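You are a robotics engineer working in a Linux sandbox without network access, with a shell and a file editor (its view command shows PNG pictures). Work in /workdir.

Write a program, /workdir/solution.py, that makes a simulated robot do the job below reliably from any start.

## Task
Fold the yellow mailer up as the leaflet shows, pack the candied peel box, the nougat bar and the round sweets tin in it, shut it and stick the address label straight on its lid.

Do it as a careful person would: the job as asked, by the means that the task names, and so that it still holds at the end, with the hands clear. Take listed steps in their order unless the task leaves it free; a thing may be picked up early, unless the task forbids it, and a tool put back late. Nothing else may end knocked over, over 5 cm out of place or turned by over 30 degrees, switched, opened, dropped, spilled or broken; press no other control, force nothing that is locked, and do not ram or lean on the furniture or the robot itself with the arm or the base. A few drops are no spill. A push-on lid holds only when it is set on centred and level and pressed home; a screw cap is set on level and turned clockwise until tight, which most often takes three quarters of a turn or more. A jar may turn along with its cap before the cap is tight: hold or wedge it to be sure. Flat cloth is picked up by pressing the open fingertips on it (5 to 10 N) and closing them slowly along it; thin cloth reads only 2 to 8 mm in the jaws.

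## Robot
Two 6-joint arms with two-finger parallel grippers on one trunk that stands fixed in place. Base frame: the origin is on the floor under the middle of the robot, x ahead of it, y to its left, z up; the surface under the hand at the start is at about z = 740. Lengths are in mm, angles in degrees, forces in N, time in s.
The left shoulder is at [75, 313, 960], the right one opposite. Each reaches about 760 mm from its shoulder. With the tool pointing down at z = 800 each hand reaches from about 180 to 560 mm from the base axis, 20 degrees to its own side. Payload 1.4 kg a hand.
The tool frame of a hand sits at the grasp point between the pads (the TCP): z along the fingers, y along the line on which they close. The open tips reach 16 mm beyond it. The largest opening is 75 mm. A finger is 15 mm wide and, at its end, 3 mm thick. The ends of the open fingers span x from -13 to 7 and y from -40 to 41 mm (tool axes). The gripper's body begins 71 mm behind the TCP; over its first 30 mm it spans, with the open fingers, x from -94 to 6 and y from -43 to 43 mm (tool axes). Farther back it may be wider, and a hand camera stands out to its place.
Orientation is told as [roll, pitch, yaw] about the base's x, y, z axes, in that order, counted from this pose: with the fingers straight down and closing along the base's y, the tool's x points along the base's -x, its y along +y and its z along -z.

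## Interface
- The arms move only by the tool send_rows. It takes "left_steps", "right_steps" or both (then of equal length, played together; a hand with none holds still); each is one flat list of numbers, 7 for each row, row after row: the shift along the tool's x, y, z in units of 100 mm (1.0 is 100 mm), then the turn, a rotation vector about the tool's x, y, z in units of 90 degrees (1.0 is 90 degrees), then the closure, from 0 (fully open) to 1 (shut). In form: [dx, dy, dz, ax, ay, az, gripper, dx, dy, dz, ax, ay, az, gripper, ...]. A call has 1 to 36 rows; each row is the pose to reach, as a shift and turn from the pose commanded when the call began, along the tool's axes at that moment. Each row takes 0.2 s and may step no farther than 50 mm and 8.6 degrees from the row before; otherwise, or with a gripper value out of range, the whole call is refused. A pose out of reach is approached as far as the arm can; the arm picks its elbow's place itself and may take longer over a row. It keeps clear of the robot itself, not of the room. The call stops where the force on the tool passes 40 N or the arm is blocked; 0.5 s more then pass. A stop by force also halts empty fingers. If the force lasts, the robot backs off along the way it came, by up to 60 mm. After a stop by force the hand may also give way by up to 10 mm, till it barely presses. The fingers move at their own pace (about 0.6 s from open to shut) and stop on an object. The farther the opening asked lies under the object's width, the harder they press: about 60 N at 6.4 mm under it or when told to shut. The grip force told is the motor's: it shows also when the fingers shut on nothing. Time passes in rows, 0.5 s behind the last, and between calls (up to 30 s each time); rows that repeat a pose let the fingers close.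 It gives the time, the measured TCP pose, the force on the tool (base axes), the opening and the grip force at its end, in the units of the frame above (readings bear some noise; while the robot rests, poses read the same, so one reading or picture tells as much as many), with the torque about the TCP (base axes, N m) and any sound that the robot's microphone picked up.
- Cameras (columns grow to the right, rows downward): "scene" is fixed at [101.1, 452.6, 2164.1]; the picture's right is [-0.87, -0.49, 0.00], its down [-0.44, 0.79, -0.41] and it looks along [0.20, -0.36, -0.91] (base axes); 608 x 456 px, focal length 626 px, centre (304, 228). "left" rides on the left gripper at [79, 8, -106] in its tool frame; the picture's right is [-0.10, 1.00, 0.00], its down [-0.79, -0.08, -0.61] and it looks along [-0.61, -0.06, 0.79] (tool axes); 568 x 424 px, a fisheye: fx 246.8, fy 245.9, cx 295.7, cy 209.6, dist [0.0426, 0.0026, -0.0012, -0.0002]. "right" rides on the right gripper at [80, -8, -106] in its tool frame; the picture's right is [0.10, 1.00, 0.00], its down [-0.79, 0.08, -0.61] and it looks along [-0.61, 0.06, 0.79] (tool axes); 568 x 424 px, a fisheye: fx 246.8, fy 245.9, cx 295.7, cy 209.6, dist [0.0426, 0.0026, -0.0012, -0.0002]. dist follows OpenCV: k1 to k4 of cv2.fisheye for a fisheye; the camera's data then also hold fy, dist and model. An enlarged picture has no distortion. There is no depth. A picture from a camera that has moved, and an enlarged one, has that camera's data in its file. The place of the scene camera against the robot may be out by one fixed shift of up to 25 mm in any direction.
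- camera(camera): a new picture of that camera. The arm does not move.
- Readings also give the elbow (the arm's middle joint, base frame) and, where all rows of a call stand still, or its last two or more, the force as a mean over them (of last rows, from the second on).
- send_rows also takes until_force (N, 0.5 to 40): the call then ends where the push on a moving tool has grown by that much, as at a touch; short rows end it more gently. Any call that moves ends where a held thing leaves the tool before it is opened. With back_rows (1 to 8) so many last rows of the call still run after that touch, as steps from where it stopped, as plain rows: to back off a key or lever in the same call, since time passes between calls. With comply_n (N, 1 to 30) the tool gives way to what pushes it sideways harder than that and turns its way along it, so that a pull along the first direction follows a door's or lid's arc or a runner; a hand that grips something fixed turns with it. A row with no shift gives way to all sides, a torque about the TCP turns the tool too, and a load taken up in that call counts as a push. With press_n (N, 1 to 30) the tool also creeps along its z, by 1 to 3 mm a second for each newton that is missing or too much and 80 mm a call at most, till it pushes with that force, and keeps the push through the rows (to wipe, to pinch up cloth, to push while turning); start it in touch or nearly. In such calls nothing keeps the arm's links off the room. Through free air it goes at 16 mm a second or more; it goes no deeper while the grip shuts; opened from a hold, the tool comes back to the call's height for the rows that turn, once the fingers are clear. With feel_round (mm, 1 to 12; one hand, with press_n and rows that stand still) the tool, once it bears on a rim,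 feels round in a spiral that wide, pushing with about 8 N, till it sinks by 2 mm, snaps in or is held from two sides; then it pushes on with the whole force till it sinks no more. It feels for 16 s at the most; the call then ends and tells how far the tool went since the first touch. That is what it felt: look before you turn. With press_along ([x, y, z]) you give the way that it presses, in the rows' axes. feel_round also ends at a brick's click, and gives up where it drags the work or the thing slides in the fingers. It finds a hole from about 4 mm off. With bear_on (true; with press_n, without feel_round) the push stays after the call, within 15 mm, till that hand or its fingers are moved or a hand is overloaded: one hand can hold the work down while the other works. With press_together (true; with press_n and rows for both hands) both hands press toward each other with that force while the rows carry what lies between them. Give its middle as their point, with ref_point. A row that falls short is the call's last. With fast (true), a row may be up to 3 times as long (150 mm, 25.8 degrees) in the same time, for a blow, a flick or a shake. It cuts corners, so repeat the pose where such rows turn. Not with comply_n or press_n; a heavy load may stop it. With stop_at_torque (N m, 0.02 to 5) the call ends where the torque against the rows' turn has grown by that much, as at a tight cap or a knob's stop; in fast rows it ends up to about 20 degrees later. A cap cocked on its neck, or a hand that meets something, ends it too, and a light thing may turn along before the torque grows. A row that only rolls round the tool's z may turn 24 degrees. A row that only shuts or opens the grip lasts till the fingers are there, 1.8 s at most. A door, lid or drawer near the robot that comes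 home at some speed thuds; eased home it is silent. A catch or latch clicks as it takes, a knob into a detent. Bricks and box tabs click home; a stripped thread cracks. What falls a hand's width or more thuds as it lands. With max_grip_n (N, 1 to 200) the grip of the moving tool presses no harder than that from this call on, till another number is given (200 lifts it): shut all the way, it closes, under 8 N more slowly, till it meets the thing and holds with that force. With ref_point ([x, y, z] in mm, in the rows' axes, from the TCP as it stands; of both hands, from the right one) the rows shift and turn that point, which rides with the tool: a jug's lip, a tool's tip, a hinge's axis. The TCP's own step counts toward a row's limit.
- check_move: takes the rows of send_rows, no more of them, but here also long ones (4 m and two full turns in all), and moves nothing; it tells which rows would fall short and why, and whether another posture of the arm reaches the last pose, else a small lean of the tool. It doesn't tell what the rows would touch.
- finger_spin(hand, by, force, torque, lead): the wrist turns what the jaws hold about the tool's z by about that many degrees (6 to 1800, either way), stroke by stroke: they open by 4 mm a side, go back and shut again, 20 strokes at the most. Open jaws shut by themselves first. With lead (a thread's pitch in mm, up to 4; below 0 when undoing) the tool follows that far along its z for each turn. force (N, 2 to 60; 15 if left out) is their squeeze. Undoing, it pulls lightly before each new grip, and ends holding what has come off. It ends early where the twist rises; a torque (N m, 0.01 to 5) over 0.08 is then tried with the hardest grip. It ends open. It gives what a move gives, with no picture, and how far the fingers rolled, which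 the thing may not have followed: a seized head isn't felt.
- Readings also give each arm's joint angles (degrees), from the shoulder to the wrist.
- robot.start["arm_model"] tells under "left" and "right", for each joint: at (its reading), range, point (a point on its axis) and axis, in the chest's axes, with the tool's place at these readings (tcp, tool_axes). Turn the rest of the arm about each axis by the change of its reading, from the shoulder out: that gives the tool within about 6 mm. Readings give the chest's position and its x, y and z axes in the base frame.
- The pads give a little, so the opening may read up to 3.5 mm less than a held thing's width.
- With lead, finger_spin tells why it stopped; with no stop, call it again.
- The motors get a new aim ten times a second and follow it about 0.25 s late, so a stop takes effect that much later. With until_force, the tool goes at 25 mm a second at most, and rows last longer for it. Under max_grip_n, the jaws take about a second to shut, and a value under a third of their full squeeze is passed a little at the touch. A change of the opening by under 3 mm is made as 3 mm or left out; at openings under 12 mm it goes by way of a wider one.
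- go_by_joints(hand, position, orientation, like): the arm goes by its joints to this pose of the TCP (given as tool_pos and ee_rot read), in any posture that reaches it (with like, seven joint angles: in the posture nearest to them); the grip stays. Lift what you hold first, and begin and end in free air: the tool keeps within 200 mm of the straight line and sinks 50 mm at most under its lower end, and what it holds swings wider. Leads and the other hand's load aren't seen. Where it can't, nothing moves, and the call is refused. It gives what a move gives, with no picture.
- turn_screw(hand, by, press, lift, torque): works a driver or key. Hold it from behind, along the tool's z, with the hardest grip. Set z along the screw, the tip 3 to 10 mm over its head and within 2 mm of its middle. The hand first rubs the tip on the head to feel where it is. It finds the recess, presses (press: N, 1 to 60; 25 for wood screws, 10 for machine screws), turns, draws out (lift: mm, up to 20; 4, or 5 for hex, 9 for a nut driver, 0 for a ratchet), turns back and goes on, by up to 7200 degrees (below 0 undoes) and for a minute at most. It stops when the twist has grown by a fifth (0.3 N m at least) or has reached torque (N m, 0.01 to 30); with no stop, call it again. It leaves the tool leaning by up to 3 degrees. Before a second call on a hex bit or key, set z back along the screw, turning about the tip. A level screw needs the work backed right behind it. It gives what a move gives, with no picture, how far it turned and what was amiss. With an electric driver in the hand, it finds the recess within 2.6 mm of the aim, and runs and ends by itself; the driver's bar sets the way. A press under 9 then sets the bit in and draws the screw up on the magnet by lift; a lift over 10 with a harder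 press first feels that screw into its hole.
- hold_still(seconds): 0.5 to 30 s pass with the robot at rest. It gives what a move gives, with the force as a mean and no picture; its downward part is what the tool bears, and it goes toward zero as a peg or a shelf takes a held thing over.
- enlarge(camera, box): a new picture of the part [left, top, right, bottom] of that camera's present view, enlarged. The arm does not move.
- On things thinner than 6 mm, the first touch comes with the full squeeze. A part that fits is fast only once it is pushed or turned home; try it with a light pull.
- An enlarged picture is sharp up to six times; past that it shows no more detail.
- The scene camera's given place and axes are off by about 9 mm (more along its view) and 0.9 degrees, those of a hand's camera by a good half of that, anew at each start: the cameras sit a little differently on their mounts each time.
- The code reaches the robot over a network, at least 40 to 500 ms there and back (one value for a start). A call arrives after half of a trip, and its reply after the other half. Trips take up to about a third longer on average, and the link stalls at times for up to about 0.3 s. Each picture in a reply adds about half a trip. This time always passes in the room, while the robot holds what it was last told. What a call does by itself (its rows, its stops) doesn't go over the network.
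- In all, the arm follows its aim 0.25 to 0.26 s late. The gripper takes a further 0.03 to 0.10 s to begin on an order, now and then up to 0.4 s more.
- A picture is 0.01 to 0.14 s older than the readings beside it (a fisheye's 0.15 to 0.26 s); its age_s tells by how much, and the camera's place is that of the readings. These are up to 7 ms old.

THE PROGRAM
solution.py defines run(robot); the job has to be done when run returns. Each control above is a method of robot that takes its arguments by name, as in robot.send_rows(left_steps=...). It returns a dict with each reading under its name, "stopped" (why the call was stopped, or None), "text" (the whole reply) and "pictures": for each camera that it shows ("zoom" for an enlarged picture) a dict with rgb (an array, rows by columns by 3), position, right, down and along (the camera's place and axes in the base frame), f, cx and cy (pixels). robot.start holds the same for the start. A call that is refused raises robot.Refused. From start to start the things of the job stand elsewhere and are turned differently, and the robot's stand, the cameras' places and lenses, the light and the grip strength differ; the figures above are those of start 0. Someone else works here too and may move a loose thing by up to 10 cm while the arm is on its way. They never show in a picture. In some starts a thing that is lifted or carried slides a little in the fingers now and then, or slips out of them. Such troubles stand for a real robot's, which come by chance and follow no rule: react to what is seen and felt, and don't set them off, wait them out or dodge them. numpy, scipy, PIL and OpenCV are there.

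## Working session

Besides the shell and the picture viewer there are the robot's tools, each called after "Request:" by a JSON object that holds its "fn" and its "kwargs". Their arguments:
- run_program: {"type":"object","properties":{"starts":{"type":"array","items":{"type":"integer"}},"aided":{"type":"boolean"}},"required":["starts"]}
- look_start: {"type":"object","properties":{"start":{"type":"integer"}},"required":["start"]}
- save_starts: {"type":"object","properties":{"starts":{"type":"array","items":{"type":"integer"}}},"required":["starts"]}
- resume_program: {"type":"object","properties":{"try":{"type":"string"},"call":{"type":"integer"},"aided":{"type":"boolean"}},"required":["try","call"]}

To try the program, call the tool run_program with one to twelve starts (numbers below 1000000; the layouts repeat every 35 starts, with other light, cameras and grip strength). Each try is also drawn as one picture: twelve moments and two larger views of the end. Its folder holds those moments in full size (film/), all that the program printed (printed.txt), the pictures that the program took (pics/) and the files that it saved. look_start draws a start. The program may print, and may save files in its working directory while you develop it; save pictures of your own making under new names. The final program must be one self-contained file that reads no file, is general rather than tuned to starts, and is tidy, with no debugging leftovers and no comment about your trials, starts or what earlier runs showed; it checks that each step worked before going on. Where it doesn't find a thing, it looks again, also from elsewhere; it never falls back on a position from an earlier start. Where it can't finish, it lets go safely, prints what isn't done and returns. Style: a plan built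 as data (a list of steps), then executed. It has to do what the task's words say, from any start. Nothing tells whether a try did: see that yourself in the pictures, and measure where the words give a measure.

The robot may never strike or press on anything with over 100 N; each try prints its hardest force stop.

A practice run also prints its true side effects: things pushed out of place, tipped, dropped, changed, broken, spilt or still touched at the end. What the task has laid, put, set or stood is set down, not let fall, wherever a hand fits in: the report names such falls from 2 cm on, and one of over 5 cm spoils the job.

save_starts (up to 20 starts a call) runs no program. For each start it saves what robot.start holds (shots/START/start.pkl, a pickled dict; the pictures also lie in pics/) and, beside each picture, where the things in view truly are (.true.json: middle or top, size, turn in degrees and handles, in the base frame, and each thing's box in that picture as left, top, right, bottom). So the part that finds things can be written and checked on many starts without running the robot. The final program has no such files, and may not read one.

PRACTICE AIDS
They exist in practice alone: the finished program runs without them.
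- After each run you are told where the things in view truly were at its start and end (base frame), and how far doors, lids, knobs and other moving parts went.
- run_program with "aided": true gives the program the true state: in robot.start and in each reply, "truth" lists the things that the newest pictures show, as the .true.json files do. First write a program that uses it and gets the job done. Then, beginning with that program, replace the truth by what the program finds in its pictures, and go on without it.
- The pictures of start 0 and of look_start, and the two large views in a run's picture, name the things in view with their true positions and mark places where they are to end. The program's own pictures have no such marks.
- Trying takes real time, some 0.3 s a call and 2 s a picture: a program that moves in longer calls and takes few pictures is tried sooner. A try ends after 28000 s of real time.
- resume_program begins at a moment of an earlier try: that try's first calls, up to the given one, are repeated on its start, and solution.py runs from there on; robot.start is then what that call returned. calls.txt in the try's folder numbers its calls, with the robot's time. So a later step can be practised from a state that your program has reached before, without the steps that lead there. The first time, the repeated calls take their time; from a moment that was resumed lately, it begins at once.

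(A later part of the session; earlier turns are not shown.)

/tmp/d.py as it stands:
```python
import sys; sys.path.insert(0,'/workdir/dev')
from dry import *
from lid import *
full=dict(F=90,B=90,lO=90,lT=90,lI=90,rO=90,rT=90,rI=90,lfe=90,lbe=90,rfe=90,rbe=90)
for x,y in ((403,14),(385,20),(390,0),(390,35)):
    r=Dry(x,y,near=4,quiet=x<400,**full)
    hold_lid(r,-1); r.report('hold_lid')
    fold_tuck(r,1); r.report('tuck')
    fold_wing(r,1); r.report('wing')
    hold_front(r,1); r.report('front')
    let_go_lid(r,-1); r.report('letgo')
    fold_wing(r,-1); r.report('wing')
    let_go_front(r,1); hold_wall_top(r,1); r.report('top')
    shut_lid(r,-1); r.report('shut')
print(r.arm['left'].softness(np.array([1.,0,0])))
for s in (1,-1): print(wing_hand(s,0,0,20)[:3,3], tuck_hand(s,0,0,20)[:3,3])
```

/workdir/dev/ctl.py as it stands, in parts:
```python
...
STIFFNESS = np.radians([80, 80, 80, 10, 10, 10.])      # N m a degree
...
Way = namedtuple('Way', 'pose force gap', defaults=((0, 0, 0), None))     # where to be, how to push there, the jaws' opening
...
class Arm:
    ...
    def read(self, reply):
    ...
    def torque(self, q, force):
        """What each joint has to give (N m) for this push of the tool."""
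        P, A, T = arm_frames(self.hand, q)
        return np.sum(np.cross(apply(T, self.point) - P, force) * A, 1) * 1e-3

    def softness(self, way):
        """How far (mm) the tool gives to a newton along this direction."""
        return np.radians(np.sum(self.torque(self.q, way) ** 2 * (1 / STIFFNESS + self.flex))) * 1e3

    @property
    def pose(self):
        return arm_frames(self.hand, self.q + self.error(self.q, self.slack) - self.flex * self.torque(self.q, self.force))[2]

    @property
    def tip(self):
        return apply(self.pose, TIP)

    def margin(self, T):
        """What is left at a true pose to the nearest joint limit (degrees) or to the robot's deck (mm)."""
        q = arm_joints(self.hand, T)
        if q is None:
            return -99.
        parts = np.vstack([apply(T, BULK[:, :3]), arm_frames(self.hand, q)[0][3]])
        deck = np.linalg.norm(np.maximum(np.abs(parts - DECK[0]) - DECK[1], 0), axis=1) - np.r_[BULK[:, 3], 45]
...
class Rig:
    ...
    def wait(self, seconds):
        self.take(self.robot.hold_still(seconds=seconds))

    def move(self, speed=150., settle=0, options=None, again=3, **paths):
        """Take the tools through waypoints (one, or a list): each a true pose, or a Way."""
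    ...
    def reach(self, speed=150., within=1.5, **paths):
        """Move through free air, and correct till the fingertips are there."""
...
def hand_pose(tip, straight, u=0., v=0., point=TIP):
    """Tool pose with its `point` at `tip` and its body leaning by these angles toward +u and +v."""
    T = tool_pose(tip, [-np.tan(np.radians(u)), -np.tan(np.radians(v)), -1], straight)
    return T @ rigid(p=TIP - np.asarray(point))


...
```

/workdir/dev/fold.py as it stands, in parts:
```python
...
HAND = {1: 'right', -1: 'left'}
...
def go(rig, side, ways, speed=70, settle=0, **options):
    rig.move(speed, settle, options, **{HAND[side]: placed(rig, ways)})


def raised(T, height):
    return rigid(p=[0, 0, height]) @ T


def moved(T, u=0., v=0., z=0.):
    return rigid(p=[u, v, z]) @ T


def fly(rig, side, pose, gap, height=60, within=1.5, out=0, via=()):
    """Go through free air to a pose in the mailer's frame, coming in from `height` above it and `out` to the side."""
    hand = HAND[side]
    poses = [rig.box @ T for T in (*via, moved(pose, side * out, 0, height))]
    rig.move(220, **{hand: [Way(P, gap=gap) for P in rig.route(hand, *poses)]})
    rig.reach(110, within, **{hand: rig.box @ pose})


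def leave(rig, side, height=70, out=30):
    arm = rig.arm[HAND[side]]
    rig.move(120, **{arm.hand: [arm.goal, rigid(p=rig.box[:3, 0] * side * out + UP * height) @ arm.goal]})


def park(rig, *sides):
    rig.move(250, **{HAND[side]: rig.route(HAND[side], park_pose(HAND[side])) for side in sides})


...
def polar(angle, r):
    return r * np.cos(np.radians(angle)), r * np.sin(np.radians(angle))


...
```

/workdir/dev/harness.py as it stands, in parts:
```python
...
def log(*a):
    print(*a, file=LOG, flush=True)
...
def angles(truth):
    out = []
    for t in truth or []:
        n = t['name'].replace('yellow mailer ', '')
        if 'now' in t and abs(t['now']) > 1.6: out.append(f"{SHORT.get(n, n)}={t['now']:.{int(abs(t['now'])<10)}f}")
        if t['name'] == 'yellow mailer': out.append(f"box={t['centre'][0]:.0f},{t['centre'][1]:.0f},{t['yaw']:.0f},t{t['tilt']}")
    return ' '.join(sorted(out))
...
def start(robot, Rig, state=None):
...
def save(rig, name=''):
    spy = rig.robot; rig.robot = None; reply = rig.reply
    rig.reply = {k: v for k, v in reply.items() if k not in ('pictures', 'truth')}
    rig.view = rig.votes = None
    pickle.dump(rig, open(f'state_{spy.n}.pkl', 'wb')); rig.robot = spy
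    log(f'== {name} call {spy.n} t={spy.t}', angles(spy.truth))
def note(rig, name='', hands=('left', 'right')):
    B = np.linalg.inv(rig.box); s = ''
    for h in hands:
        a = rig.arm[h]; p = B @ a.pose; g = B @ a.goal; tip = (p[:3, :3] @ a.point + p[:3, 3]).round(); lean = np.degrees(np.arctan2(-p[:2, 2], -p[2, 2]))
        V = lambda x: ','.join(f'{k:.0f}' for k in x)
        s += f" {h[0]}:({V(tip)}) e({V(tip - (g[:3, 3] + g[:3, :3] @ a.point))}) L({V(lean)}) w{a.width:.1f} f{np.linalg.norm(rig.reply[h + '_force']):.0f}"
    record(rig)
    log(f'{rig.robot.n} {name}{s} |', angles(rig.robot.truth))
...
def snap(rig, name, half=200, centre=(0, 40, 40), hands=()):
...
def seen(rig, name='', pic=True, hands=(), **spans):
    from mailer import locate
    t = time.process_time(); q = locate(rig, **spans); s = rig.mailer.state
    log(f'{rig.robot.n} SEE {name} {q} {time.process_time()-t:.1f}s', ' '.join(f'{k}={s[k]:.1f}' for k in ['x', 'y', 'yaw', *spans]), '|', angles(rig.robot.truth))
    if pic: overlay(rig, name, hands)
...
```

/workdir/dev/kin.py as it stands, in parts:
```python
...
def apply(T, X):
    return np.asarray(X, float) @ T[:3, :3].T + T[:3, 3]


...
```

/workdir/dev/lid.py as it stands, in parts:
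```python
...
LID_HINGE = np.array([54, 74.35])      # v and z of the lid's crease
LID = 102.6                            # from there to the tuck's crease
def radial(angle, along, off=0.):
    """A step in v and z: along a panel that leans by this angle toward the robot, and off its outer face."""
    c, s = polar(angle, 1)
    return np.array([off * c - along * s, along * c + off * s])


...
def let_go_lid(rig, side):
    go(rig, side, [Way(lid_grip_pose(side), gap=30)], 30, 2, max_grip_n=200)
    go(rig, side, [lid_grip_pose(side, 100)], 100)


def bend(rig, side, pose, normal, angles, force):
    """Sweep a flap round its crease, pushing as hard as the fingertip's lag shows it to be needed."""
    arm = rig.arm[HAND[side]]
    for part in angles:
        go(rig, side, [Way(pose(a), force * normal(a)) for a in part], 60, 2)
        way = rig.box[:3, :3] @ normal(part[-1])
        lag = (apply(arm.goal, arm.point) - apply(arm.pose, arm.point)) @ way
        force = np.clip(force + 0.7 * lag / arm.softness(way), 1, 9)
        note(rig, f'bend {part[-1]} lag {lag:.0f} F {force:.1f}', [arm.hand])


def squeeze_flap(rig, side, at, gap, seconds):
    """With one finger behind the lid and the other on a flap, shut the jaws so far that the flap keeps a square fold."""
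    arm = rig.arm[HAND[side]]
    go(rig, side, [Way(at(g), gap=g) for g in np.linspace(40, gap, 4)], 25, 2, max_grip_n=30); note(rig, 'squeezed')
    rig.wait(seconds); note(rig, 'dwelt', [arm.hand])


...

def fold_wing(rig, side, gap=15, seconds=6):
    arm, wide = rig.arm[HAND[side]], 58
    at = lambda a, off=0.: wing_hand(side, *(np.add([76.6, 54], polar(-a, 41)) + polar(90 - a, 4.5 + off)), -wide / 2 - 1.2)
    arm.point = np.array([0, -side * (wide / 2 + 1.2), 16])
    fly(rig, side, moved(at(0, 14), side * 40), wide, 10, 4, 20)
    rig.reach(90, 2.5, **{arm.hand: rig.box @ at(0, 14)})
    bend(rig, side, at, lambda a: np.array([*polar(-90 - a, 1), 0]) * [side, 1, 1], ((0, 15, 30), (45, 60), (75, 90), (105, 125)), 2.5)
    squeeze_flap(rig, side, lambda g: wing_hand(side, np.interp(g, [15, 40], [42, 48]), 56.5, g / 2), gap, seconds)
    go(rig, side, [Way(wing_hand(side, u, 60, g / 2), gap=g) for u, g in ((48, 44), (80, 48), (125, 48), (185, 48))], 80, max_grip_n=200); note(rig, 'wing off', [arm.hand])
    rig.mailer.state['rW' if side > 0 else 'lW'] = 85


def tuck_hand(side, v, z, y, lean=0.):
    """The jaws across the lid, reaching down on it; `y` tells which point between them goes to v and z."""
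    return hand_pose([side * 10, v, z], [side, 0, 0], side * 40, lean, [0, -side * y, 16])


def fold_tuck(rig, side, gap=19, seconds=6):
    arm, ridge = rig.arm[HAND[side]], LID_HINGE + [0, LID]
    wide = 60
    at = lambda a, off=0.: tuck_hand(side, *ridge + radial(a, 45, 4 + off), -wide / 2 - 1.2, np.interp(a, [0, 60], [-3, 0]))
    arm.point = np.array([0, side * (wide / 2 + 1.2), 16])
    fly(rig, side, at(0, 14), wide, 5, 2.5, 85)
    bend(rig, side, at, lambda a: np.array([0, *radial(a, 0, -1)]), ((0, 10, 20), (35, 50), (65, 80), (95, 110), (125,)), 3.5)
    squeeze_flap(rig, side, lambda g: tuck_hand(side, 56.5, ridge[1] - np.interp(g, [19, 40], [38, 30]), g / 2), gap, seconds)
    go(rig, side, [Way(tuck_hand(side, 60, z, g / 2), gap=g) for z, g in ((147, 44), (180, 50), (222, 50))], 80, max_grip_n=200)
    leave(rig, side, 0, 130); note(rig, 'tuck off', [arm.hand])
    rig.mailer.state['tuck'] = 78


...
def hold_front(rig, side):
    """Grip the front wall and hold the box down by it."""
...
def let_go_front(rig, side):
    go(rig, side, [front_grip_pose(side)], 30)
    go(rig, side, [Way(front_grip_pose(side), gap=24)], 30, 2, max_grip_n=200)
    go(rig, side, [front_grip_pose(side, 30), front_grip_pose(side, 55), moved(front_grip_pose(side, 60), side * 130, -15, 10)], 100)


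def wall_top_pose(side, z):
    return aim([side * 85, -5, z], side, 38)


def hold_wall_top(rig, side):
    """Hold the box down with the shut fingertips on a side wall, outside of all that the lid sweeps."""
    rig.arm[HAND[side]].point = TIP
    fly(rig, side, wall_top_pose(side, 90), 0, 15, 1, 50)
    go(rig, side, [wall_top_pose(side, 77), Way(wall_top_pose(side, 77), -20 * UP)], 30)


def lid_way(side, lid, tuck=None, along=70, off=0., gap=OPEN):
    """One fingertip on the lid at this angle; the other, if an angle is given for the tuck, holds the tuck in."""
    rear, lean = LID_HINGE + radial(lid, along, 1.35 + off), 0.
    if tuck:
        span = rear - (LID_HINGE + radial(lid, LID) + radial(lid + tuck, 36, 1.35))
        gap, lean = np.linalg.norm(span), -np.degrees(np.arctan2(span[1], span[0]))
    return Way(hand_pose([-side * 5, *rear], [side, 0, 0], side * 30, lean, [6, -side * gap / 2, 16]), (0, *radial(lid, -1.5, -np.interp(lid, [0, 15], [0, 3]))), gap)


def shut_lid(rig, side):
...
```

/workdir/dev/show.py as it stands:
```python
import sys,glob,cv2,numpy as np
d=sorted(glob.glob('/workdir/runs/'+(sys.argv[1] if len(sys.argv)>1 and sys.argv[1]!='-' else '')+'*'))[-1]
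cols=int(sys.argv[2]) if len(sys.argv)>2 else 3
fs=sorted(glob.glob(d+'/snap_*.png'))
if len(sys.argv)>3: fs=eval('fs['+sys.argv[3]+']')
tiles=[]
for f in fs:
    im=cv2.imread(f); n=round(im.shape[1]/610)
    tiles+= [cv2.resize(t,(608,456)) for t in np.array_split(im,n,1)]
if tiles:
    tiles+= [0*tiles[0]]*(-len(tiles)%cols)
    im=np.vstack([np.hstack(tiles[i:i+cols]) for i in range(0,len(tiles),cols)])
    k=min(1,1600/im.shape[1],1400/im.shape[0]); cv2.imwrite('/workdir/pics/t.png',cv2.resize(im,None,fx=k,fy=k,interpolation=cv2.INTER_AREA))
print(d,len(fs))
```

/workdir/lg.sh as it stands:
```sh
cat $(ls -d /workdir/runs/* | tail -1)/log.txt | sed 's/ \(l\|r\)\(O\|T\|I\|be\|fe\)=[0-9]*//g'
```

View /workdir/pics/t.png

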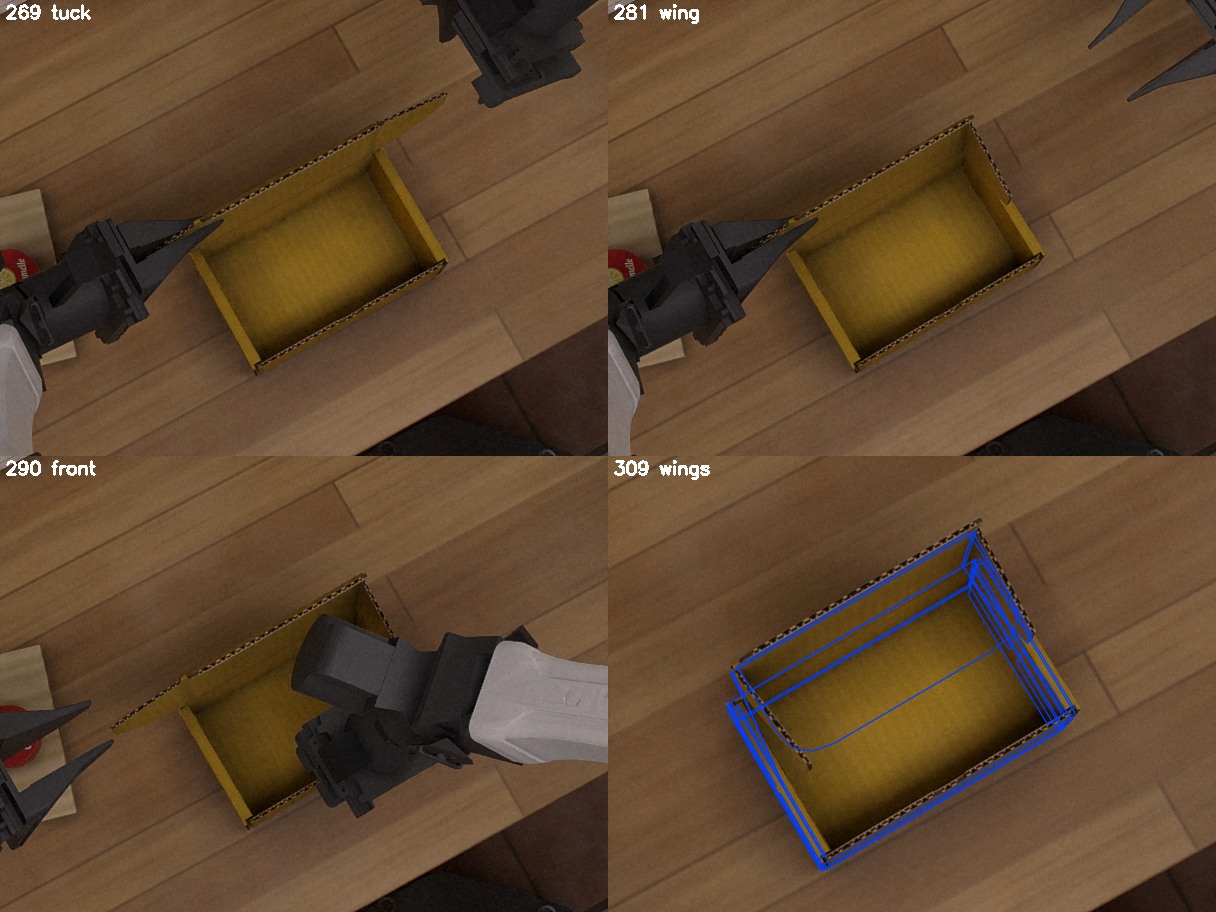

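```bash
cd /workdir/dev; python3 - <<'E'
s=open('lid.py').read()
a=s.index('def bend'); b=s.index('def squeeze_flap')
s=s[:a]+'''def bend(rig, side, pose, axis, angles, force):
    """Sweep a flap round its crease. The push turns with the flap, and is made up for what the fingertip lags."""
    arm, force = rig.arm[HAND[side]], np.array(force, float)
    for first, last in zip(angles, angles[1:]):
        part = np.linspace(first, last, 3)
        for _ in range(4):
            go(rig, side, [Way(pose(a), rot(axis, a) @ force) for a in part], 60, 2)
            lag = apply(arm.goal, arm.point) - apply(arm.pose, arm.point)
            note(rig, f'bend {last} F {force.round(1)}', [arm.hand])
            if np.linalg.norm(lag) < 6:
                break
            force = np.clip(force + 0.8 * np.linalg.solve(arm.softness, lag) @ rig.box[:3, :3] @ rot(axis, last), -9, 9)
            part = part[-1:]


'''+s[b:]
s=s.replace("bend(rig, side, at, lambda a: np.array([*polar(-90 - a, 1), 0]) * [side, 1, 1], ((0, 15, 30), (45, 60), (75, 90), (105, 125)), 2.5)",
 "bend(rig, side, at, (0, 0, -side), (0, 30, 60, 90, 125), (0, -2.3, 0))")
s=s.replace("bend(rig, side, at, lambda a: np.array([0, *radial(a, 0, -1)]), ((0, 10, 20), (35, 50), (65, 80), (95, 110), (125,)), 3.5)",
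 "bend(rig, side, at, (1, 0, 0), (0, 25, 50, 75, 100, 125), (0, -3.5, 0))")
s=s.replace("def fold_wing(rig, side, gap=15","def fold_wing(rig, side, gap=20").replace("np.interp(g, [15, 40], [42, 48])","np.interp(g, [20, 40], [42, 48])")
s=s.replace("hand_pose([side * 10, v, z], [side, 0, 0], side * 40","hand_pose([-side * 10, v, z], [side, 0, 0], side * 40").replace("radial(a, 45, 4 + off)","radial(a, np.interp(a, [50, 100], [52, 46]), 4 + off)")
s=s.replace("def fold_tuck(rig, side, gap=19","def fold_tuck(rig, side, gap=26").replace("np.interp(g, [19, 40], [38, 30])","np.interp(g, [26, 40], [38, 30])").replace("wide, 5, 2.5, 85)","wide, 5, 2.5, 100)").replace("leave(rig, side, 0, 130)","leave(rig, side, 0, 150)")
open('lid.py','w').write(s)
s=open('ctl.py').read()
a=s.index('    def softness'); b=s.index('    @property\n    def pose')
s=s[:a]+'''    @property
    def softness(self):
        """How far the tool gives to a push, in mm a newton."""
        levers = np.array([self.torque(self.q, way) for way in np.eye(3)])
        return np.radians(levers * (1 / STIFFNESS + self.flex)) @ levers.T * 1e3

'''+s[b:]
open('ctl.py','w').write(s)
E
sed -i "s/print(r.arm\['left'\].softness(np.array(\[1.,0,0\])))/print(r.arm['left'].softness)/" /tmp/d.py; python3 /tmp/d.py | grep -i '== tuck\|^ \[\|^\[\['
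cd ..; cat > solution.py <<'E'
import sys; sys.path.insert(0,'/workdir/dev')
from lid import *
from harness import *
def run(robot):
    rig=start(robot,Rig,('043',256))
    try:
        st=rig.mailer.state
        fold_tuck(rig,1); snap(rig,'tuck',150,(0,20,100)); save(rig)
        fold_wing(rig,1); snap(rig,'wing',150,(0,20,100)); save(rig)
        hold_front(rig,1); let_go_lid(rig,-1); snap(rig,'front',150,(0,20,100)); save(rig)
        fold_wing(rig,-1); let_go_front(rig,1); park(rig,1,-1); seen(rig,'wings',lid=15,tuck=30,lW=20,rW=20); save(rig)
        hold_wall_top(rig,1); note(rig,'top'); shut_lid(rig,-1); snap(rig,'shut',150,(0,20,80)); save(rig)
        go(rig,-1,[lid_way(-1,90)._replace(force=(0,0,-12))],30,5); note(rig,'press')
        go(rig,-1,[lid_way(-1,90)._replace(force=(0,0,0)),raised(lid_way(-1,90).pose,70)],50,5); snap(rig,'off',150,(0,20,80)); save(rig)
    except Exception:
        log(traceback.format_exc())
E
```

```text
== tuck arms=42@squeeze_flap:48 mr=11@fold_tuck:79
== tuck arms=42@squeeze_flap:48 mr=14@fold_tuck:79
== tuck arms=42@squeeze_flap:48 mr=14@fold_tuck:79
== tuck arms=42@squeeze_flap:48 mr=14@fold_tuck:79
[[ 7.9 -1.6  2.2]
 [-1.6  6.1 -2.6]
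 [ 2.2 -2.6  3. ]]
```

Request:
{"fn": "resume_program", "kwargs": {"try": "043_start14", "call": 256, "aided": true}}

```text
start 14: the program ran to its end; ended at 848 s after 80 calls; force stops 0; side effects: parcel right side is still touched; parcel right roll is still touched; picture: runs/045_start14/film.png
truly, at the start (base frame, mm): yellow mailer middle [435.0, -54.0, 741.0], turned -87.0 degrees; candied peel box middle [536.0, 330.0, 757.0], turned -19.0 degrees; yellow mailer inside top [439.0, -54.0, 743.0], turned -87.0 degrees; nougat bar middle [556.0, 408.0, 757.0], turned -12.0 degrees; round sweets tin middle [516.0, 253.0, 757.0], turned -15.0 degrees; address label middle [438.0, -421.0, 815.0], turned -90.0 degrees; yellow mailer right front ear middle [352.0, -168.0, 741.0], turned to -0.0 degrees (shut 90.0, open 0.0); yellow mailer front wall middle [345.0, -59.0, 741.0], turned to 0.0 degrees (shut 90.0, open 0.0); yellow mailer right outer wall middle [442.0, -179.0, 741.0], turned to -0.0 degrees (shut 90.0, open 0.0); yellow mailer right wall top middle [444.0, -219.0, 741.0], turned to 0.0 degrees (shut 90.0, open 0.0); yellow mailer left front ear middle [340.0, 50.0, 741.0], turned to -0.0 degrees (shut 90.0, open 0.0); yellow mailer right inner wall middle [446.0, -258.0, 741.0], turned to 0.0 degrees (shut 90.0, open 0.0); yellow mailer right back ear middle [530.0, -158.0, 741.0], turned to 0.0 degrees (shut 90.0, open 0.0); yellow mailer back wall middle [525.0, -49.0, 741.0], turned to -0.0 degrees (shut 90.0, open 0.0); yellow mailer left outer wall middle [428.0, 70.0, 741.0], turned to -0.0 degrees (shut 90.0, open 0.0); yellow mailer left wall top middle [426.0, 110.0, 741.0], turned to 0.0 degrees (shut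 90.0, open 0.0)
truly, at the end (base frame, mm): yellow mailer middle [409.0, 23.0, 742.0], turned -88.0 degrees; candied peel box middle [536.0, 330.0, 757.0], turned -19.0 degrees; yellow mailer inside top [413.0, 24.0, 743.0], turned -88.0 degrees; nougat bar middle [556.0, 408.0, 757.0], turned -12.0 degrees; round sweets tin middle [516.0, 253.0, 757.0], turned -15.0 degrees; address label middle [438.0, -421.0, 815.0], turned -90.0 degrees; yellow mailer right wall top middle [412.0, -61.0, 815.0], turned to 82.2 degrees (shut 90.0, open 0.0); yellow mailer right lid wing middle [407.0, -54.0, 824.0], turned to 88.7 degrees (shut 90.0, open 0.0); yellow mailer tuck flap middle [350.0, 21.0, 858.0], turned to 71.6 degrees (shut 90.0, open 0.0); yellow mailer right outer wall middle [412.0, -65.0, 778.0], turned to 89.8 degrees (shut 90.0, open 0.0); yellow mailer right inner wall middle [412.0, -58.0, 779.0], turned to 97.2 degrees (shut 90.0, open 0.0); yellow mailer right front ear middle [383.0, -63.0, 776.0], turned to 89.7 degrees (shut 90.0, open 0.0); yellow mailer right back ear middle [442.0, -60.0, 776.0], turned to 89.5 degrees (shut 90.0, open 0.0); yellow mailer lid middle [419.0, 24.0, 846.0], turned to 52.5 degrees (shut 90.0, open 0.0); yellow mailer left lid wing middle [401.0, 99.0, 824.0], turned to 92.8 degrees (shut 90.0, open 0.0); yellow mailer front wall middle [355.0, 21.0, 778.0], turned to 90.7 degrees (shut 90.0, open 0.0)
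truly, parts that move: yellow mailer right front ear turns from 90 (shut) to 0 (open) degrees: -0 at the start, -0 to 89.7 on the way, 89.7 at the end; yellow mailer front wall turns from 90 (shut) to 0 (open) degrees: 0 at the start, 0 to 91.1 on the way, 90.7 at the end; yellow mailer right outer wall turns from 90 (shut) to 0 (open) degrees: -0 at the start, -0 to 89.9 on the way, 89.8 at the end; yellow mailer right wall top turns from 90 (shut) to 0 (open) degrees: 0 at the start, 0 to 82.3 on the way, 82.2 at the end; yellow mailer left front ear turns from 90 (shut) to 0 (open) degrees: -0 at the start, -0 to 89.5 on the way, 89.5 at the end; yellow mailer right inner wall turns from 90 (shut) to 0 (open) degrees: 0 at the start, 0 to 97.2 on the way, 97.2 at the end; yellow mailer right back ear turns from 90 (shut) to 0 (open) degrees: 0 at the start, 0 to 89.5 on the way, 89.5 at the end; yellow mailer back wall turns from 90 (shut) to 0 (open) degrees: -0 at the start, -0 to 91 on the way, 90 at the end
```

```bash
cd /workdir; sh lg.sh | cut -c1-230; python3 dev/show.py - 3
```

```text
259 bend 25 F [ 0.  -3.5  0. ] r:(-8,40,225) e(2,4,-1) L(40,-2) w60.1 f8 | B=90 F=89 box=407,18,-90,t0 lid=2.8 tuck flap=14
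260 bend 50 F [ 0.  -3.5  0. ] r:(-9,25,217) e(1,8,4) L(41,-2) w60.1 f9 | B=90 F=89 box=407,19,-90,t0 lid=3.2 tuck flap=35
261 bend 50 F [-0.4 -4.4  0.2] r:(-9,23,217) e(1,6,4) L(41,-2) w60.1 f7 | B=90 F=89 box=407,19,-90,t0 lid=3.2 tuck flap=37
262 bend 50 F [-0.8 -5.3  0.2] r:(-9,20,215) e(1,3,2) L(40,-1) w59.7 f6 | B=90 F=89 box=407,19,-90,t0 lid=3.2 tuck flap=42
263 bend 75 F [-0.8 -5.3  0.2] r:(-9,8,184) e(1,0,-9) L(40,1) w60.1 f7 | B=90 F=89 box=407,19,-90,t0 lid=3.2 tuck flap=92
264 bend 75 F [-0.  -3.6  0.8] r:(-9,7,184) e(1,-1,-9) L(39,1) w60.1 f5 | B=90 F=89 box=407,18,-90,t0 lid=2.8 tuck flap=91
265 bend 75 F [ 0.5 -1.9  1.4] r:(-9,7,189) e(1,-1,-4) L(40,0) w60.1 f2 | B=90 F=89 box=407,18,-90,t0 lid=2.5 tuck flap=84
266 bend 100 F [ 0.5 -1.9  1.4] r:(-9,6,171) e(1,-2,-2) L(40,0) w60.1 f6 | B=90 box=407,18,-90,t0 lid=2.4 tuck flap=108
267 bend 125 F [ 0.5 -1.9  1.4] r:(-7,4,149) e(3,-10,-5) L(39,3) w60.5 f4 | B=90 box=408,18,-89,t0 tuck flap=127
268 bend 125 F [ 0.4 -2.1  0.4] r:(-7,6,150) e(3,-8,-4) L(39,2) w60.5 f1 | B=90 box=409,18,-88,t0 tuck flap=127
269 bend 125 F [ 0.2 -2.3 -0.3] r:(-9,10,149) e(1,-4,-5) L(39,1) w60.5 f2 | B=90 box=410,19,-88,t0 tuck flap=130
270 bend 125 F [ 0.3 -1.8 -1. ] r:(-9,12,151) e(1,-2,-3) L(40,1) w60.5 f3 | B=90 box=410,19,-88,t0 tuck flap=131
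271 squeezed l:(-61,55,140) e(-1,1,-0) L(-66,-0) w2.3 f2 r:(-9,12,147) e(1,-0,8) L(40,-0) w25.0 f4 | B=90 box=410,20,-88,t0 tuck flap=148
272 dwelt r:(-9,12,147) e(1,-0,8) L(40,-0) w25.0 f4 | B=90 box=410,20,-88,t0 tuck flap=148
274 tuck off r:(141,7,220) e(1,3,-2) L(40,-1) w49.9 f4 | B=90 F=89 box=410,20,-88,t0 tuck flap=89
275 tuck l:(-61,55,140) e(-1,1,-0) L(-66,0) w2.3 f2 r:(141,7,220) e(1,3,-2) L(40,-1) w49.9 f4 | B=90 F=89 box=410,20,-88,t0 tuck flap=89
==  call 275 t=710.7 B=90 F=89 box=410,20,-88,t0 tuck flap=89
280 bend 30 F [ 0.  -2.3  0. ] r:(115,37,133) e(1,-0,1) L(62,6) w56.9 f6 | B=90 box=404,21,-90,t0 rW=20 tuck flap=89
281 bend 60 F [ 0.  -2.3  0. ] r:(100,21,134) e(-1,0,2) L(62,6) w56.9 f6 | box=404,21,-90,t0 rW=51 tuck flap=89
282 bend 90 F [ 0.  -2.3  0. ] r:(81,15,135) e(-0,2,3) L(62,6) w56.9 f5 | box=406,21,-89,t0 rW=83 tuck flap=89
283 bend 125 F [ 0.  -2.3  0. ] r:(57,21,138) e(0,3,6) L(63,5) w56.9 f3 | box=409,22,-88,t0 rW=119 tuck flap=89
284 bend 125 F [ 0.5 -2.1 -0.7] r:(55,19,135) e(-2,1,3) L(62,5) w56.9 f2 | box=409,22,-88,t0 rW=119 tuck flap=89
285 squeezed l:(-63,54,141) e(-3,0,1) L(-66,0) w2.3 f2 r:(51,19,130) e(4,2,3) L(61,4) w20.7 f5 | box=410,23,-88,t0 rW=144 tuck flap=89
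286 dwelt r:(51,19,130) e(4,2,3) L(61,4) w20.7 f5 | box=410,23,-88,t0 rW=144 tuck flap=89
287 wing off r:(189,12,131) e(-2,5,6) L(63,4) w48.0 f3 | B=90 box=410,23,-88,t0 rW=84 tuck flap=89
288 wing l:(-63,54,140) e(-3,0,-0) L(-66,0) w2.3 f1 r:(189,12,131) e(-2,5,6) L(63,4) w48.0 f3 | B=90 box=410,23,-88,t0 rW=84 tuck flap=89
==  call 288 t=744.0 B=90 box=410,23,-88,t0 rW=84 tuck flap=89
299 front l:(-153,59,181) e(-2,5,0) L(-65,-2) w30.0 f3 r:(12,-54,38) e(-6,0,2) L(26,-0) w2.3 f9 | B=90 F=90 box=409,23,-88,t0 rW=84
==  call 299 t=767.0 B=90 F=90 box=409,23,-88,t0 rW=84
304 bend 30 F [ 0.  -2.3  0. ] l:(-115,38,131) e(-1,1,-1) L(-62,5) w58.1 f5 | B=91 F=90 box=408,24,-87,t1 lW=18 rW=84
305 bend 60 F [ 0.  -2.3  0. ] l:(-102,18,130) e(-1,-3,-2) L(-62,7) w58.1 f6 | B=91 F=91 box=408,24,-87,t1 lW=65 lid=4.3
306 bend 90 F [ 0.  -2.3  0. ] l:(-79,10,132) e(2,-3,-0) L(-62,7) w58.1 f4 | F=90 box=408,24,-87,t0 lW=104 tuck flap=89
307 bend 125 F [ 0.  -2.3  0. ] l:(-56,17,135) e(1,-1,3) L(-63,6) w58.1 f4 | F=90 box=408,24,-87,t0 lW=130 lid=-3.2 tuck flap=89
308 squeezed l:(-49,17,132) e(-2,0,5) L(-63,5) w20.3 f4 r:(13,-54,38) e(-5,0,2) L(26,0) w2.3 f10 | F=90 box=408,24,-87,t0 lW=158 tuck flap=89
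309 dwelt l:(-48,17,132) e(-1,0,5) L(-63,5) w20.3 f4 | F=90 box=408,23,-87,t0 lW=158 tuck flap=89
310 wing off l:(-189,9,130) e(2,2,5) L(-63,5) w49.1 f4 | B=90 F=90 box=408,23,-87,t0 lW=93 rW=84
315 SEE wings (210, 289) 0.3s x=402.7 y=20.1 yaw=-88.1 lid=-0.6 tuck=176.4 lW=77.1 rW=85.2 | box=408,23,-87,t0 lW=93
==  call 315 t=804.2 box=408,23,-87,t0 lW=93
320 top l:(-485,-157,221) e(0,0,1) L(-1,-0) w49.1 f2 r:(84,-3,79) e(-1,2,2) L(39,-0) w0.0 f23 | B=90 F=90 box=408,23,-87,t0 rW=84 tuck flap=89
324 astride l:(7,61,169) e(2,28,23) L(-31,-7) w49.1 f10 r:(85,-3,79) e(-0,2,2) L(39,-0) w0.0 f23 | F=90 box=408,23,-87,t0 lW=93 lid=-14 rW=84 tuck flap=116
325 lid l:(6,40,176) e(1,26,34) L(-33,-4) w35.5 f14 r:(85,-3,79) e(-0,2,2) L(39,-0) w0.0 f22 | F=90 box=408,23,-87,t0 lW=93 rW=84 tuck flap=99
326 lid l:(3,-25,135) e(-2,-17,12) L(-30,-14) w35.1 f4 r:(85,-3,79) e(-0,2,2) L(39,-0) w0.0 f24 | F=90 box=409,23,-88,t0 lW=93 lid=49 rW=88 tuck flap=88
327 lid l:(4,-32,101) e(-1,-16,-10) L(-29,-21) w35.5 f4 r:(85,-3,79) e(-0,2,2) L(39,-0) w0.0 f23 | F=91 box=409,23,-88,t0 lW=93 lid=67 rW=89 tuck flap=96
328 lid l:(3,-38,87) e(-2,-16,-10) L(-28,-31) w35.5 f11 r:(85,-3,79) e(-0,2,2) L(39,-0) w0.0 f23 | F=91 box=409,23,-88,t0 lW=93 lid=76 rW=89 tuck flap=88
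329 62 l:(3,-38,87) e(-2,-16,-10) L(-28,-31) w35.5 f11 r:(85,-3,79) e(-0,2,2) L(39,-0) w0.0 f23 | F=91 box=409,23,-88,t0 lW=93 lid=76 rW=89 tuck flap=88
330 lid l:(1,-35,98) e(-4,7,-4) L(-29,-10) w68.2 f2 r:(85,-3,79) e(-0,2,2) L(39,-0) w0.0 f24 | F=91 box=409,23,-88,t0 lW=93 lid=64 rW=89 tuck flap=88
331 lid l:(2,-43,88) e(-3,9,0) L(-29,-2) w73.3 f4 r:(85,-3,79) e(-0,2,2) L(39,-0) w0.0 f23 | F=91 box=409,23,-88,t0 lW=93 lid=77 rW=89 tuck flap=86
332 lid l:(3,-43,80) e(-2,10,4) L(-29,-3) w73.3 f6 r:(85,-3,79) e(-0,2,2) L(39,-0) w0.0 f24 | F=91 box=409,23,-88,t0 lW=93 lid=83 rW=89 tuck flap=72
333 shut l:(3,-43,80) e(-2,10,4) L(-29,-3) w73.3 f6 r:(85,-3,79) e(-0,2,2) L(39,-0) w0.0 f24 | F=91 box=409,23,-88,t0 lW=93 lid=83 rW=89 tuck flap=72
==  call 333 t=839.9 F=91 box=409,23,-88,t0 lW=93 lid=83 rW=89 tuck flap=72
334 press l:(6,-40,80) e(1,13,4) L(-30,-3) w73.3 f15 r:(85,-2,79) e(-0,3,2) L(39,-0) w0.0 f22 | F=91 box=409,23,-88,t0 lW=93 lid=86 rW=89 tuck flap=59
336 off l:(4,-53,141) e(-1,0,-5) L(-30,0) w73.3 f3 r:(85,-3,79) e(-0,2,2) L(39,-0) w0.0 f25 | F=91 box=409,23,-88,t0 lW=93 lid=52 rW=89 tuck flap=72
==  call 336 t=846.9 F=91 box=409,23,-88,t0 lW=93 lid=52 rW=89 tuck flap=72
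/workdir/runs/045_start14 7
```

View /workdir/pics/t.png

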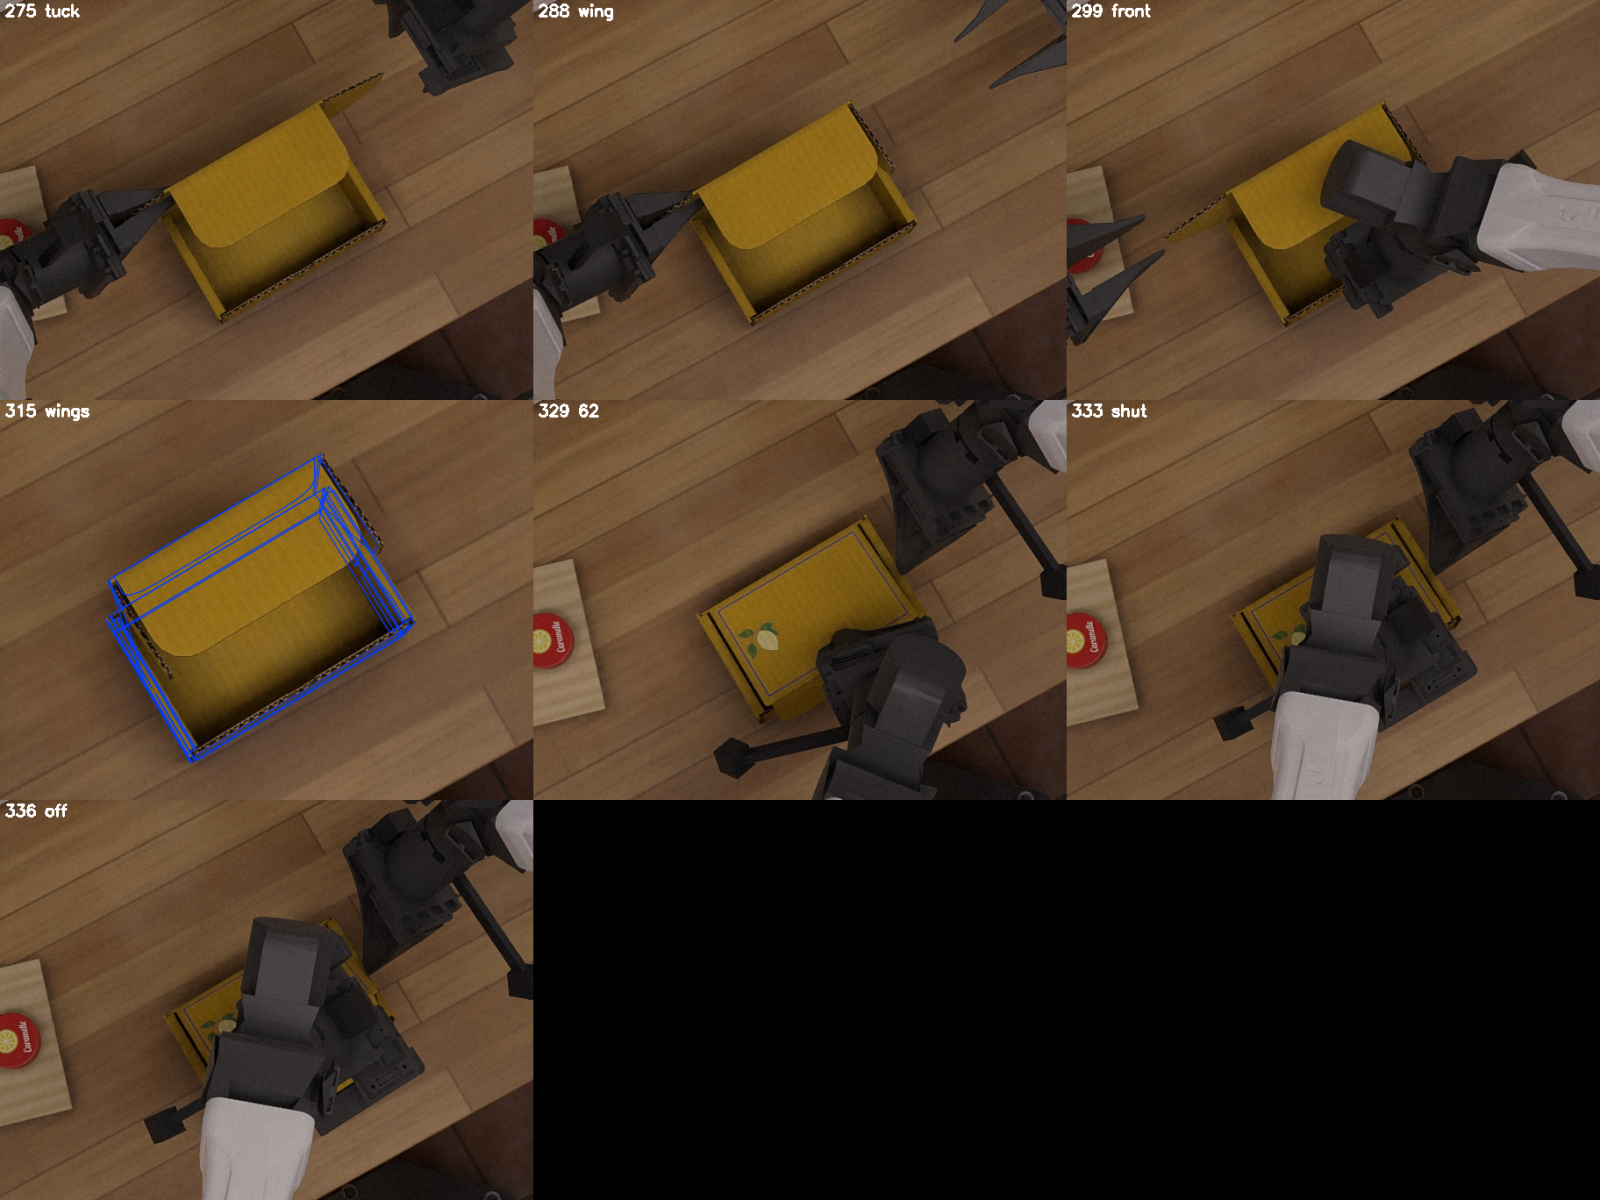

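```bash
cd /workdir/dev
python3 - <<'E'
s=open('lid.py').read()
a=s.index('def lid_way')
s=s[:a]+'''def lid_way(side, lid, tuck=None, along=70, off=0., gap=OPEN, lean=0., push=0.):
    """One fingertip on the lid at this angle; the other, if an angle is given for the tuck, holds the tuck in."""
    rear = LID_HINGE + radial(lid, along, 1.35 + off)
    if tuck:
        span = rear - (LID_HINGE + radial(lid, LID) + radial(lid + tuck, 36, 1.35))
        gap, lean = np.linalg.norm(span), -np.degrees(np.arctan2(span[1], span[0]))
    return Way(hand_pose([-side * 5, *rear], [side, 0, 0], side * 30, lean, [6, -side * gap / 2, 16]), (0, *radial(lid, -1.5 * bool(tuck), -push)), gap)


def tip_lid(rig, side, top=62):
    """Bend the lid forward with the shut fingers, so that it stays about half open."""
    arm = rig.arm[HAND[side]]
    arm.point = np.array([6, 0, 16.])
    at = lambda a, off=3., along=84: lid_way(side, a, None, along, off, 0, np.interp(a, [0, 30], [0, -8])).pose
    fly(rig, side, at(0, 16, 120), 0, 0, 3, 110)
    rig.reach(90, 2.5, **{arm.hand: rig.box @ at(0, 16)})
    bend(rig, side, at, (1, 0, 0), (0, 20, 42, top), (0, -2, 0))
    rig.wait(2); note(rig, 'tipped')
    go(rig, side, [at(45), at(32), raised(at(30), 30)], 80); note(rig, 'off')


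def shut_lid(rig, side):
    arm = rig.arm[HAND[side]]
    arm.point = np.array([6, 0, 16.])
    way = lambda *a, **k: lid_way(side, *a, **k)
    rig.move(100, **{arm.hand: Way(rig.box @ raised(way(36, off=6).pose, 40), gap=OPEN)})
    rig.reach(80, 2, **{arm.hand: rig.box @ way(36, off=6).pose}); note(rig, 'astride')
    go(rig, side, [way(37, gap=60, lean=-5), way(38, 105), way(39, 122)], 30, 3); note(rig, 'pinched')
    for a in (47, 55, 63):
        go(rig, side, [way(a, 121, push=(a - 40) / 16)], 40, 2); note(rig, f'lid {a}')
    snap(rig, '63', 150, (0, 20, 80))
    go(rig, side, [way(65, gap=66, lean=-8, push=2.2)], 50, 1); note(rig, 'opened')
    for a in (75, 83, 90):
        go(rig, side, [way(a, push=3, lean=-3)], 40, 2); note(rig, f'lid {a}')
    for f in (6, 12, 20):
        go(rig, side, [way(90, push=f, lean=-3)], 30, 6); note(rig, f'press {f}')
        if rig.clicks > 4: break
    go(rig, side, [way(90, lean=-3), raised(way(90).pose, 70)], 50, 5)
'''
open('lid.py','w').write(s)
E
sed -i "s/    shut_lid(r,-1)/    tip_lid(r,-1); r.mailer.state['lid']=36; shut_lid(r,-1)/" /tmp/d.py;  python3 /tmp/d.py | grep -A14 -m1 '== top'
cd ..; cat > solution.py <<'E'
import sys; sys.path.insert(0,'/workdir/dev')
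from lid import *
from harness import *
def run(robot):
    rig=start(robot,Rig,('045',315))
    try:
        st=rig.mailer.state; st.update(tuck=89,lW=90); log('clicks',rig.clicks); rig.clicks=4
        hold_wall_top(rig,1); tip_lid(rig,-1); save(rig); shut_lid(rig,-1); snap(rig,'shut',150,(0,20,80)); save(rig)
        go(rig,1,[wall_top_pose(1,77),moved(wall_top_pose(1,110),40)],60); park(rig,1,-1); snap(rig,'end',130,(0,0,70)); save(rig)
    except Exception:
        log(traceback.format_exc())
E
```

```text
== top mr=24@let_go_front:103
bend:36 l-lid:-1[0-1/4]z4 l-tuck:-1[0-3/4]z-2
bend:36 l-tuck:-1[0-2/3]z-5
bend:36 l-tuck:-1[0-2/3]z-26
tip_lid:135 l-tuck:-1[0-4/5]z-35
shut_lid:143 l-tuck:-1[2-2/3]z16
shut_lid:144 l-lid:-1[0-9/10]z13 l-tuck:-1[0-9/10]z-2
shut_lid:146 l-lid:-1[0-2/3]z1 l-tuck:-1[0-2/3]z-11
shut_lid:146 l-lid:-1[0-3/4]z-20 l-tuck:-1[0-3/4]z-26
shut_lid:146 l-tuck:-1[0-3/4]z-26
shut_lid:148 l-tuck:-1[0-9/10]z-38 l-lid:-1[4-9/10]z-32
shut_lid:150 l-lid:-1[0-1/2]z-38 l-tuck:-1[0-1/2]z-32
shut_lid:150 l-lid:-1[0-1/2]z-35 l-tuck:-1[0-1/2]z-60
shut_lid:150 l-lid:-1[0-1/2]z-47 l-tuck:-1[0-1/2]z-60
shut_lid:152 l-lid:-1[0-0/1]z-44 l-tuck:-1[0-0/1]z-60
```

Request:
{"fn": "resume_program", "kwargs": {"try": "045_start14", "call": 315, "aided": true}}

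```text
start 14: the program ran to its end; ended at 881 s after 36 calls; force stops 0; side effects: none; picture: runs/046_start14/film.png
truly, at the start (base frame, mm): yellow mailer middle [435.0, -54.0, 741.0], turned -87.0 degrees; candied peel box middle [536.0, 330.0, 757.0], turned -19.0 degrees; yellow mailer inside top [439.0, -54.0, 743.0], turned -87.0 degrees; nougat bar middle [556.0, 408.0, 757.0], turned -12.0 degrees; round sweets tin middle [516.0, 253.0, 757.0], turned -15.0 degrees; address label middle [438.0, -421.0, 815.0], turned -90.0 degrees; yellow mailer right front ear middle [352.0, -168.0, 741.0], turned to -0.0 degrees (shut 90.0, open 0.0); yellow mailer front wall middle [345.0, -59.0, 741.0], turned to 0.0 degrees (shut 90.0, open 0.0); yellow mailer right outer wall middle [442.0, -179.0, 741.0], turned to -0.0 degrees (shut 90.0, open 0.0); yellow mailer right wall top middle [444.0, -219.0, 741.0], turned to 0.0 degrees (shut 90.0, open 0.0); yellow mailer left front ear middle [340.0, 50.0, 741.0], turned to -0.0 degrees (shut 90.0, open 0.0); yellow mailer right inner wall middle [446.0, -258.0, 741.0], turned to 0.0 degrees (shut 90.0, open 0.0); yellow mailer right back ear middle [530.0, -158.0, 741.0], turned to 0.0 degrees (shut 90.0, open 0.0); yellow mailer back wall middle [525.0, -49.0, 741.0], turned to -0.0 degrees (shut 90.0, open 0.0); yellow mailer left outer wall middle [428.0, 70.0, 741.0], turned to -0.0 degrees (shut 90.0, open 0.0); yellow mailer left wall top middle [426.0, 110.0, 741.0], turned to 0.0 degrees (shut 90.0, open 0.0)
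truly, at the end (base frame, mm): yellow mailer middle [408.0, 24.0, 741.0], turned -87.0 degrees; candied peel box middle [536.0, 330.0, 757.0], turned -19.0 degrees; yellow mailer inside top [412.0, 24.0, 743.0], turned -87.0 degrees; nougat bar middle [556.0, 408.0, 757.0], turned -12.0 degrees; round sweets tin middle [516.0, 253.0, 757.0], turned -15.0 degrees; address label middle [438.0, -421.0, 815.0], turned -90.0 degrees; label feeder middle [481.0, -421.0, 777.0], turned -90.0 degrees; order board middle [536.0, 330.0, 744.0], turned -15.0 degrees; yellow mailer left wall top middle [404.0, 109.0, 815.0], turned to 88.1 degrees (shut 90.0, open 0.0); yellow mailer left front ear middle [373.0, 107.0, 777.0], turned to 89.5 degrees (shut 90.0, open 0.0); yellow mailer left outer wall middle [403.0, 112.0, 778.0], turned to 89.6 degrees (shut 90.0, open 0.0); yellow mailer left inner wall middle [404.0, 105.0, 779.0], turned to 91.3 degrees (shut 90.0, open 0.0)
truly, parts that move: yellow mailer right front ear turns from 90 (shut) to 0 (open) degrees: -0 at the start, -0 to 89.5 on the way, 89.5 at the end; yellow mailer front wall turns from 90 (shut) to 0 (open) degrees: 0 at the start, 0 to 90.6 on the way, 89.3 at the end; yellow mailer right outer wall turns from 90 (shut) to 0 (open) degrees: -0 at the start, -0 to 89.7 on the way, 89.7 at the end; yellow mailer right wall top turns from 90 (shut) to 0 (open) degrees: 0 at the start, 0 to 82.3 on the way, 82.2 at the end; yellow mailer left front ear turns from 90 (shut) to 0 (open) degrees: -0 at the start, -0 to 89.5 on the way, 89.5 at the end; yellow mailer right inner wall turns from 90 (shut) to 0 (open) degrees: 0 at the start, 0 to 97.2 on the way, 97.2 at the end; yellow mailer right back ear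 turns from 90 (shut) to 0 (open) degrees: 0 at the start, 0 to 89.5 on the way, 89.5 at the end; yellow mailer back wall turns from 90 (shut) to 0 (open) degrees: -0 at the start, -0 to 91 on the way, 91 at the end
```

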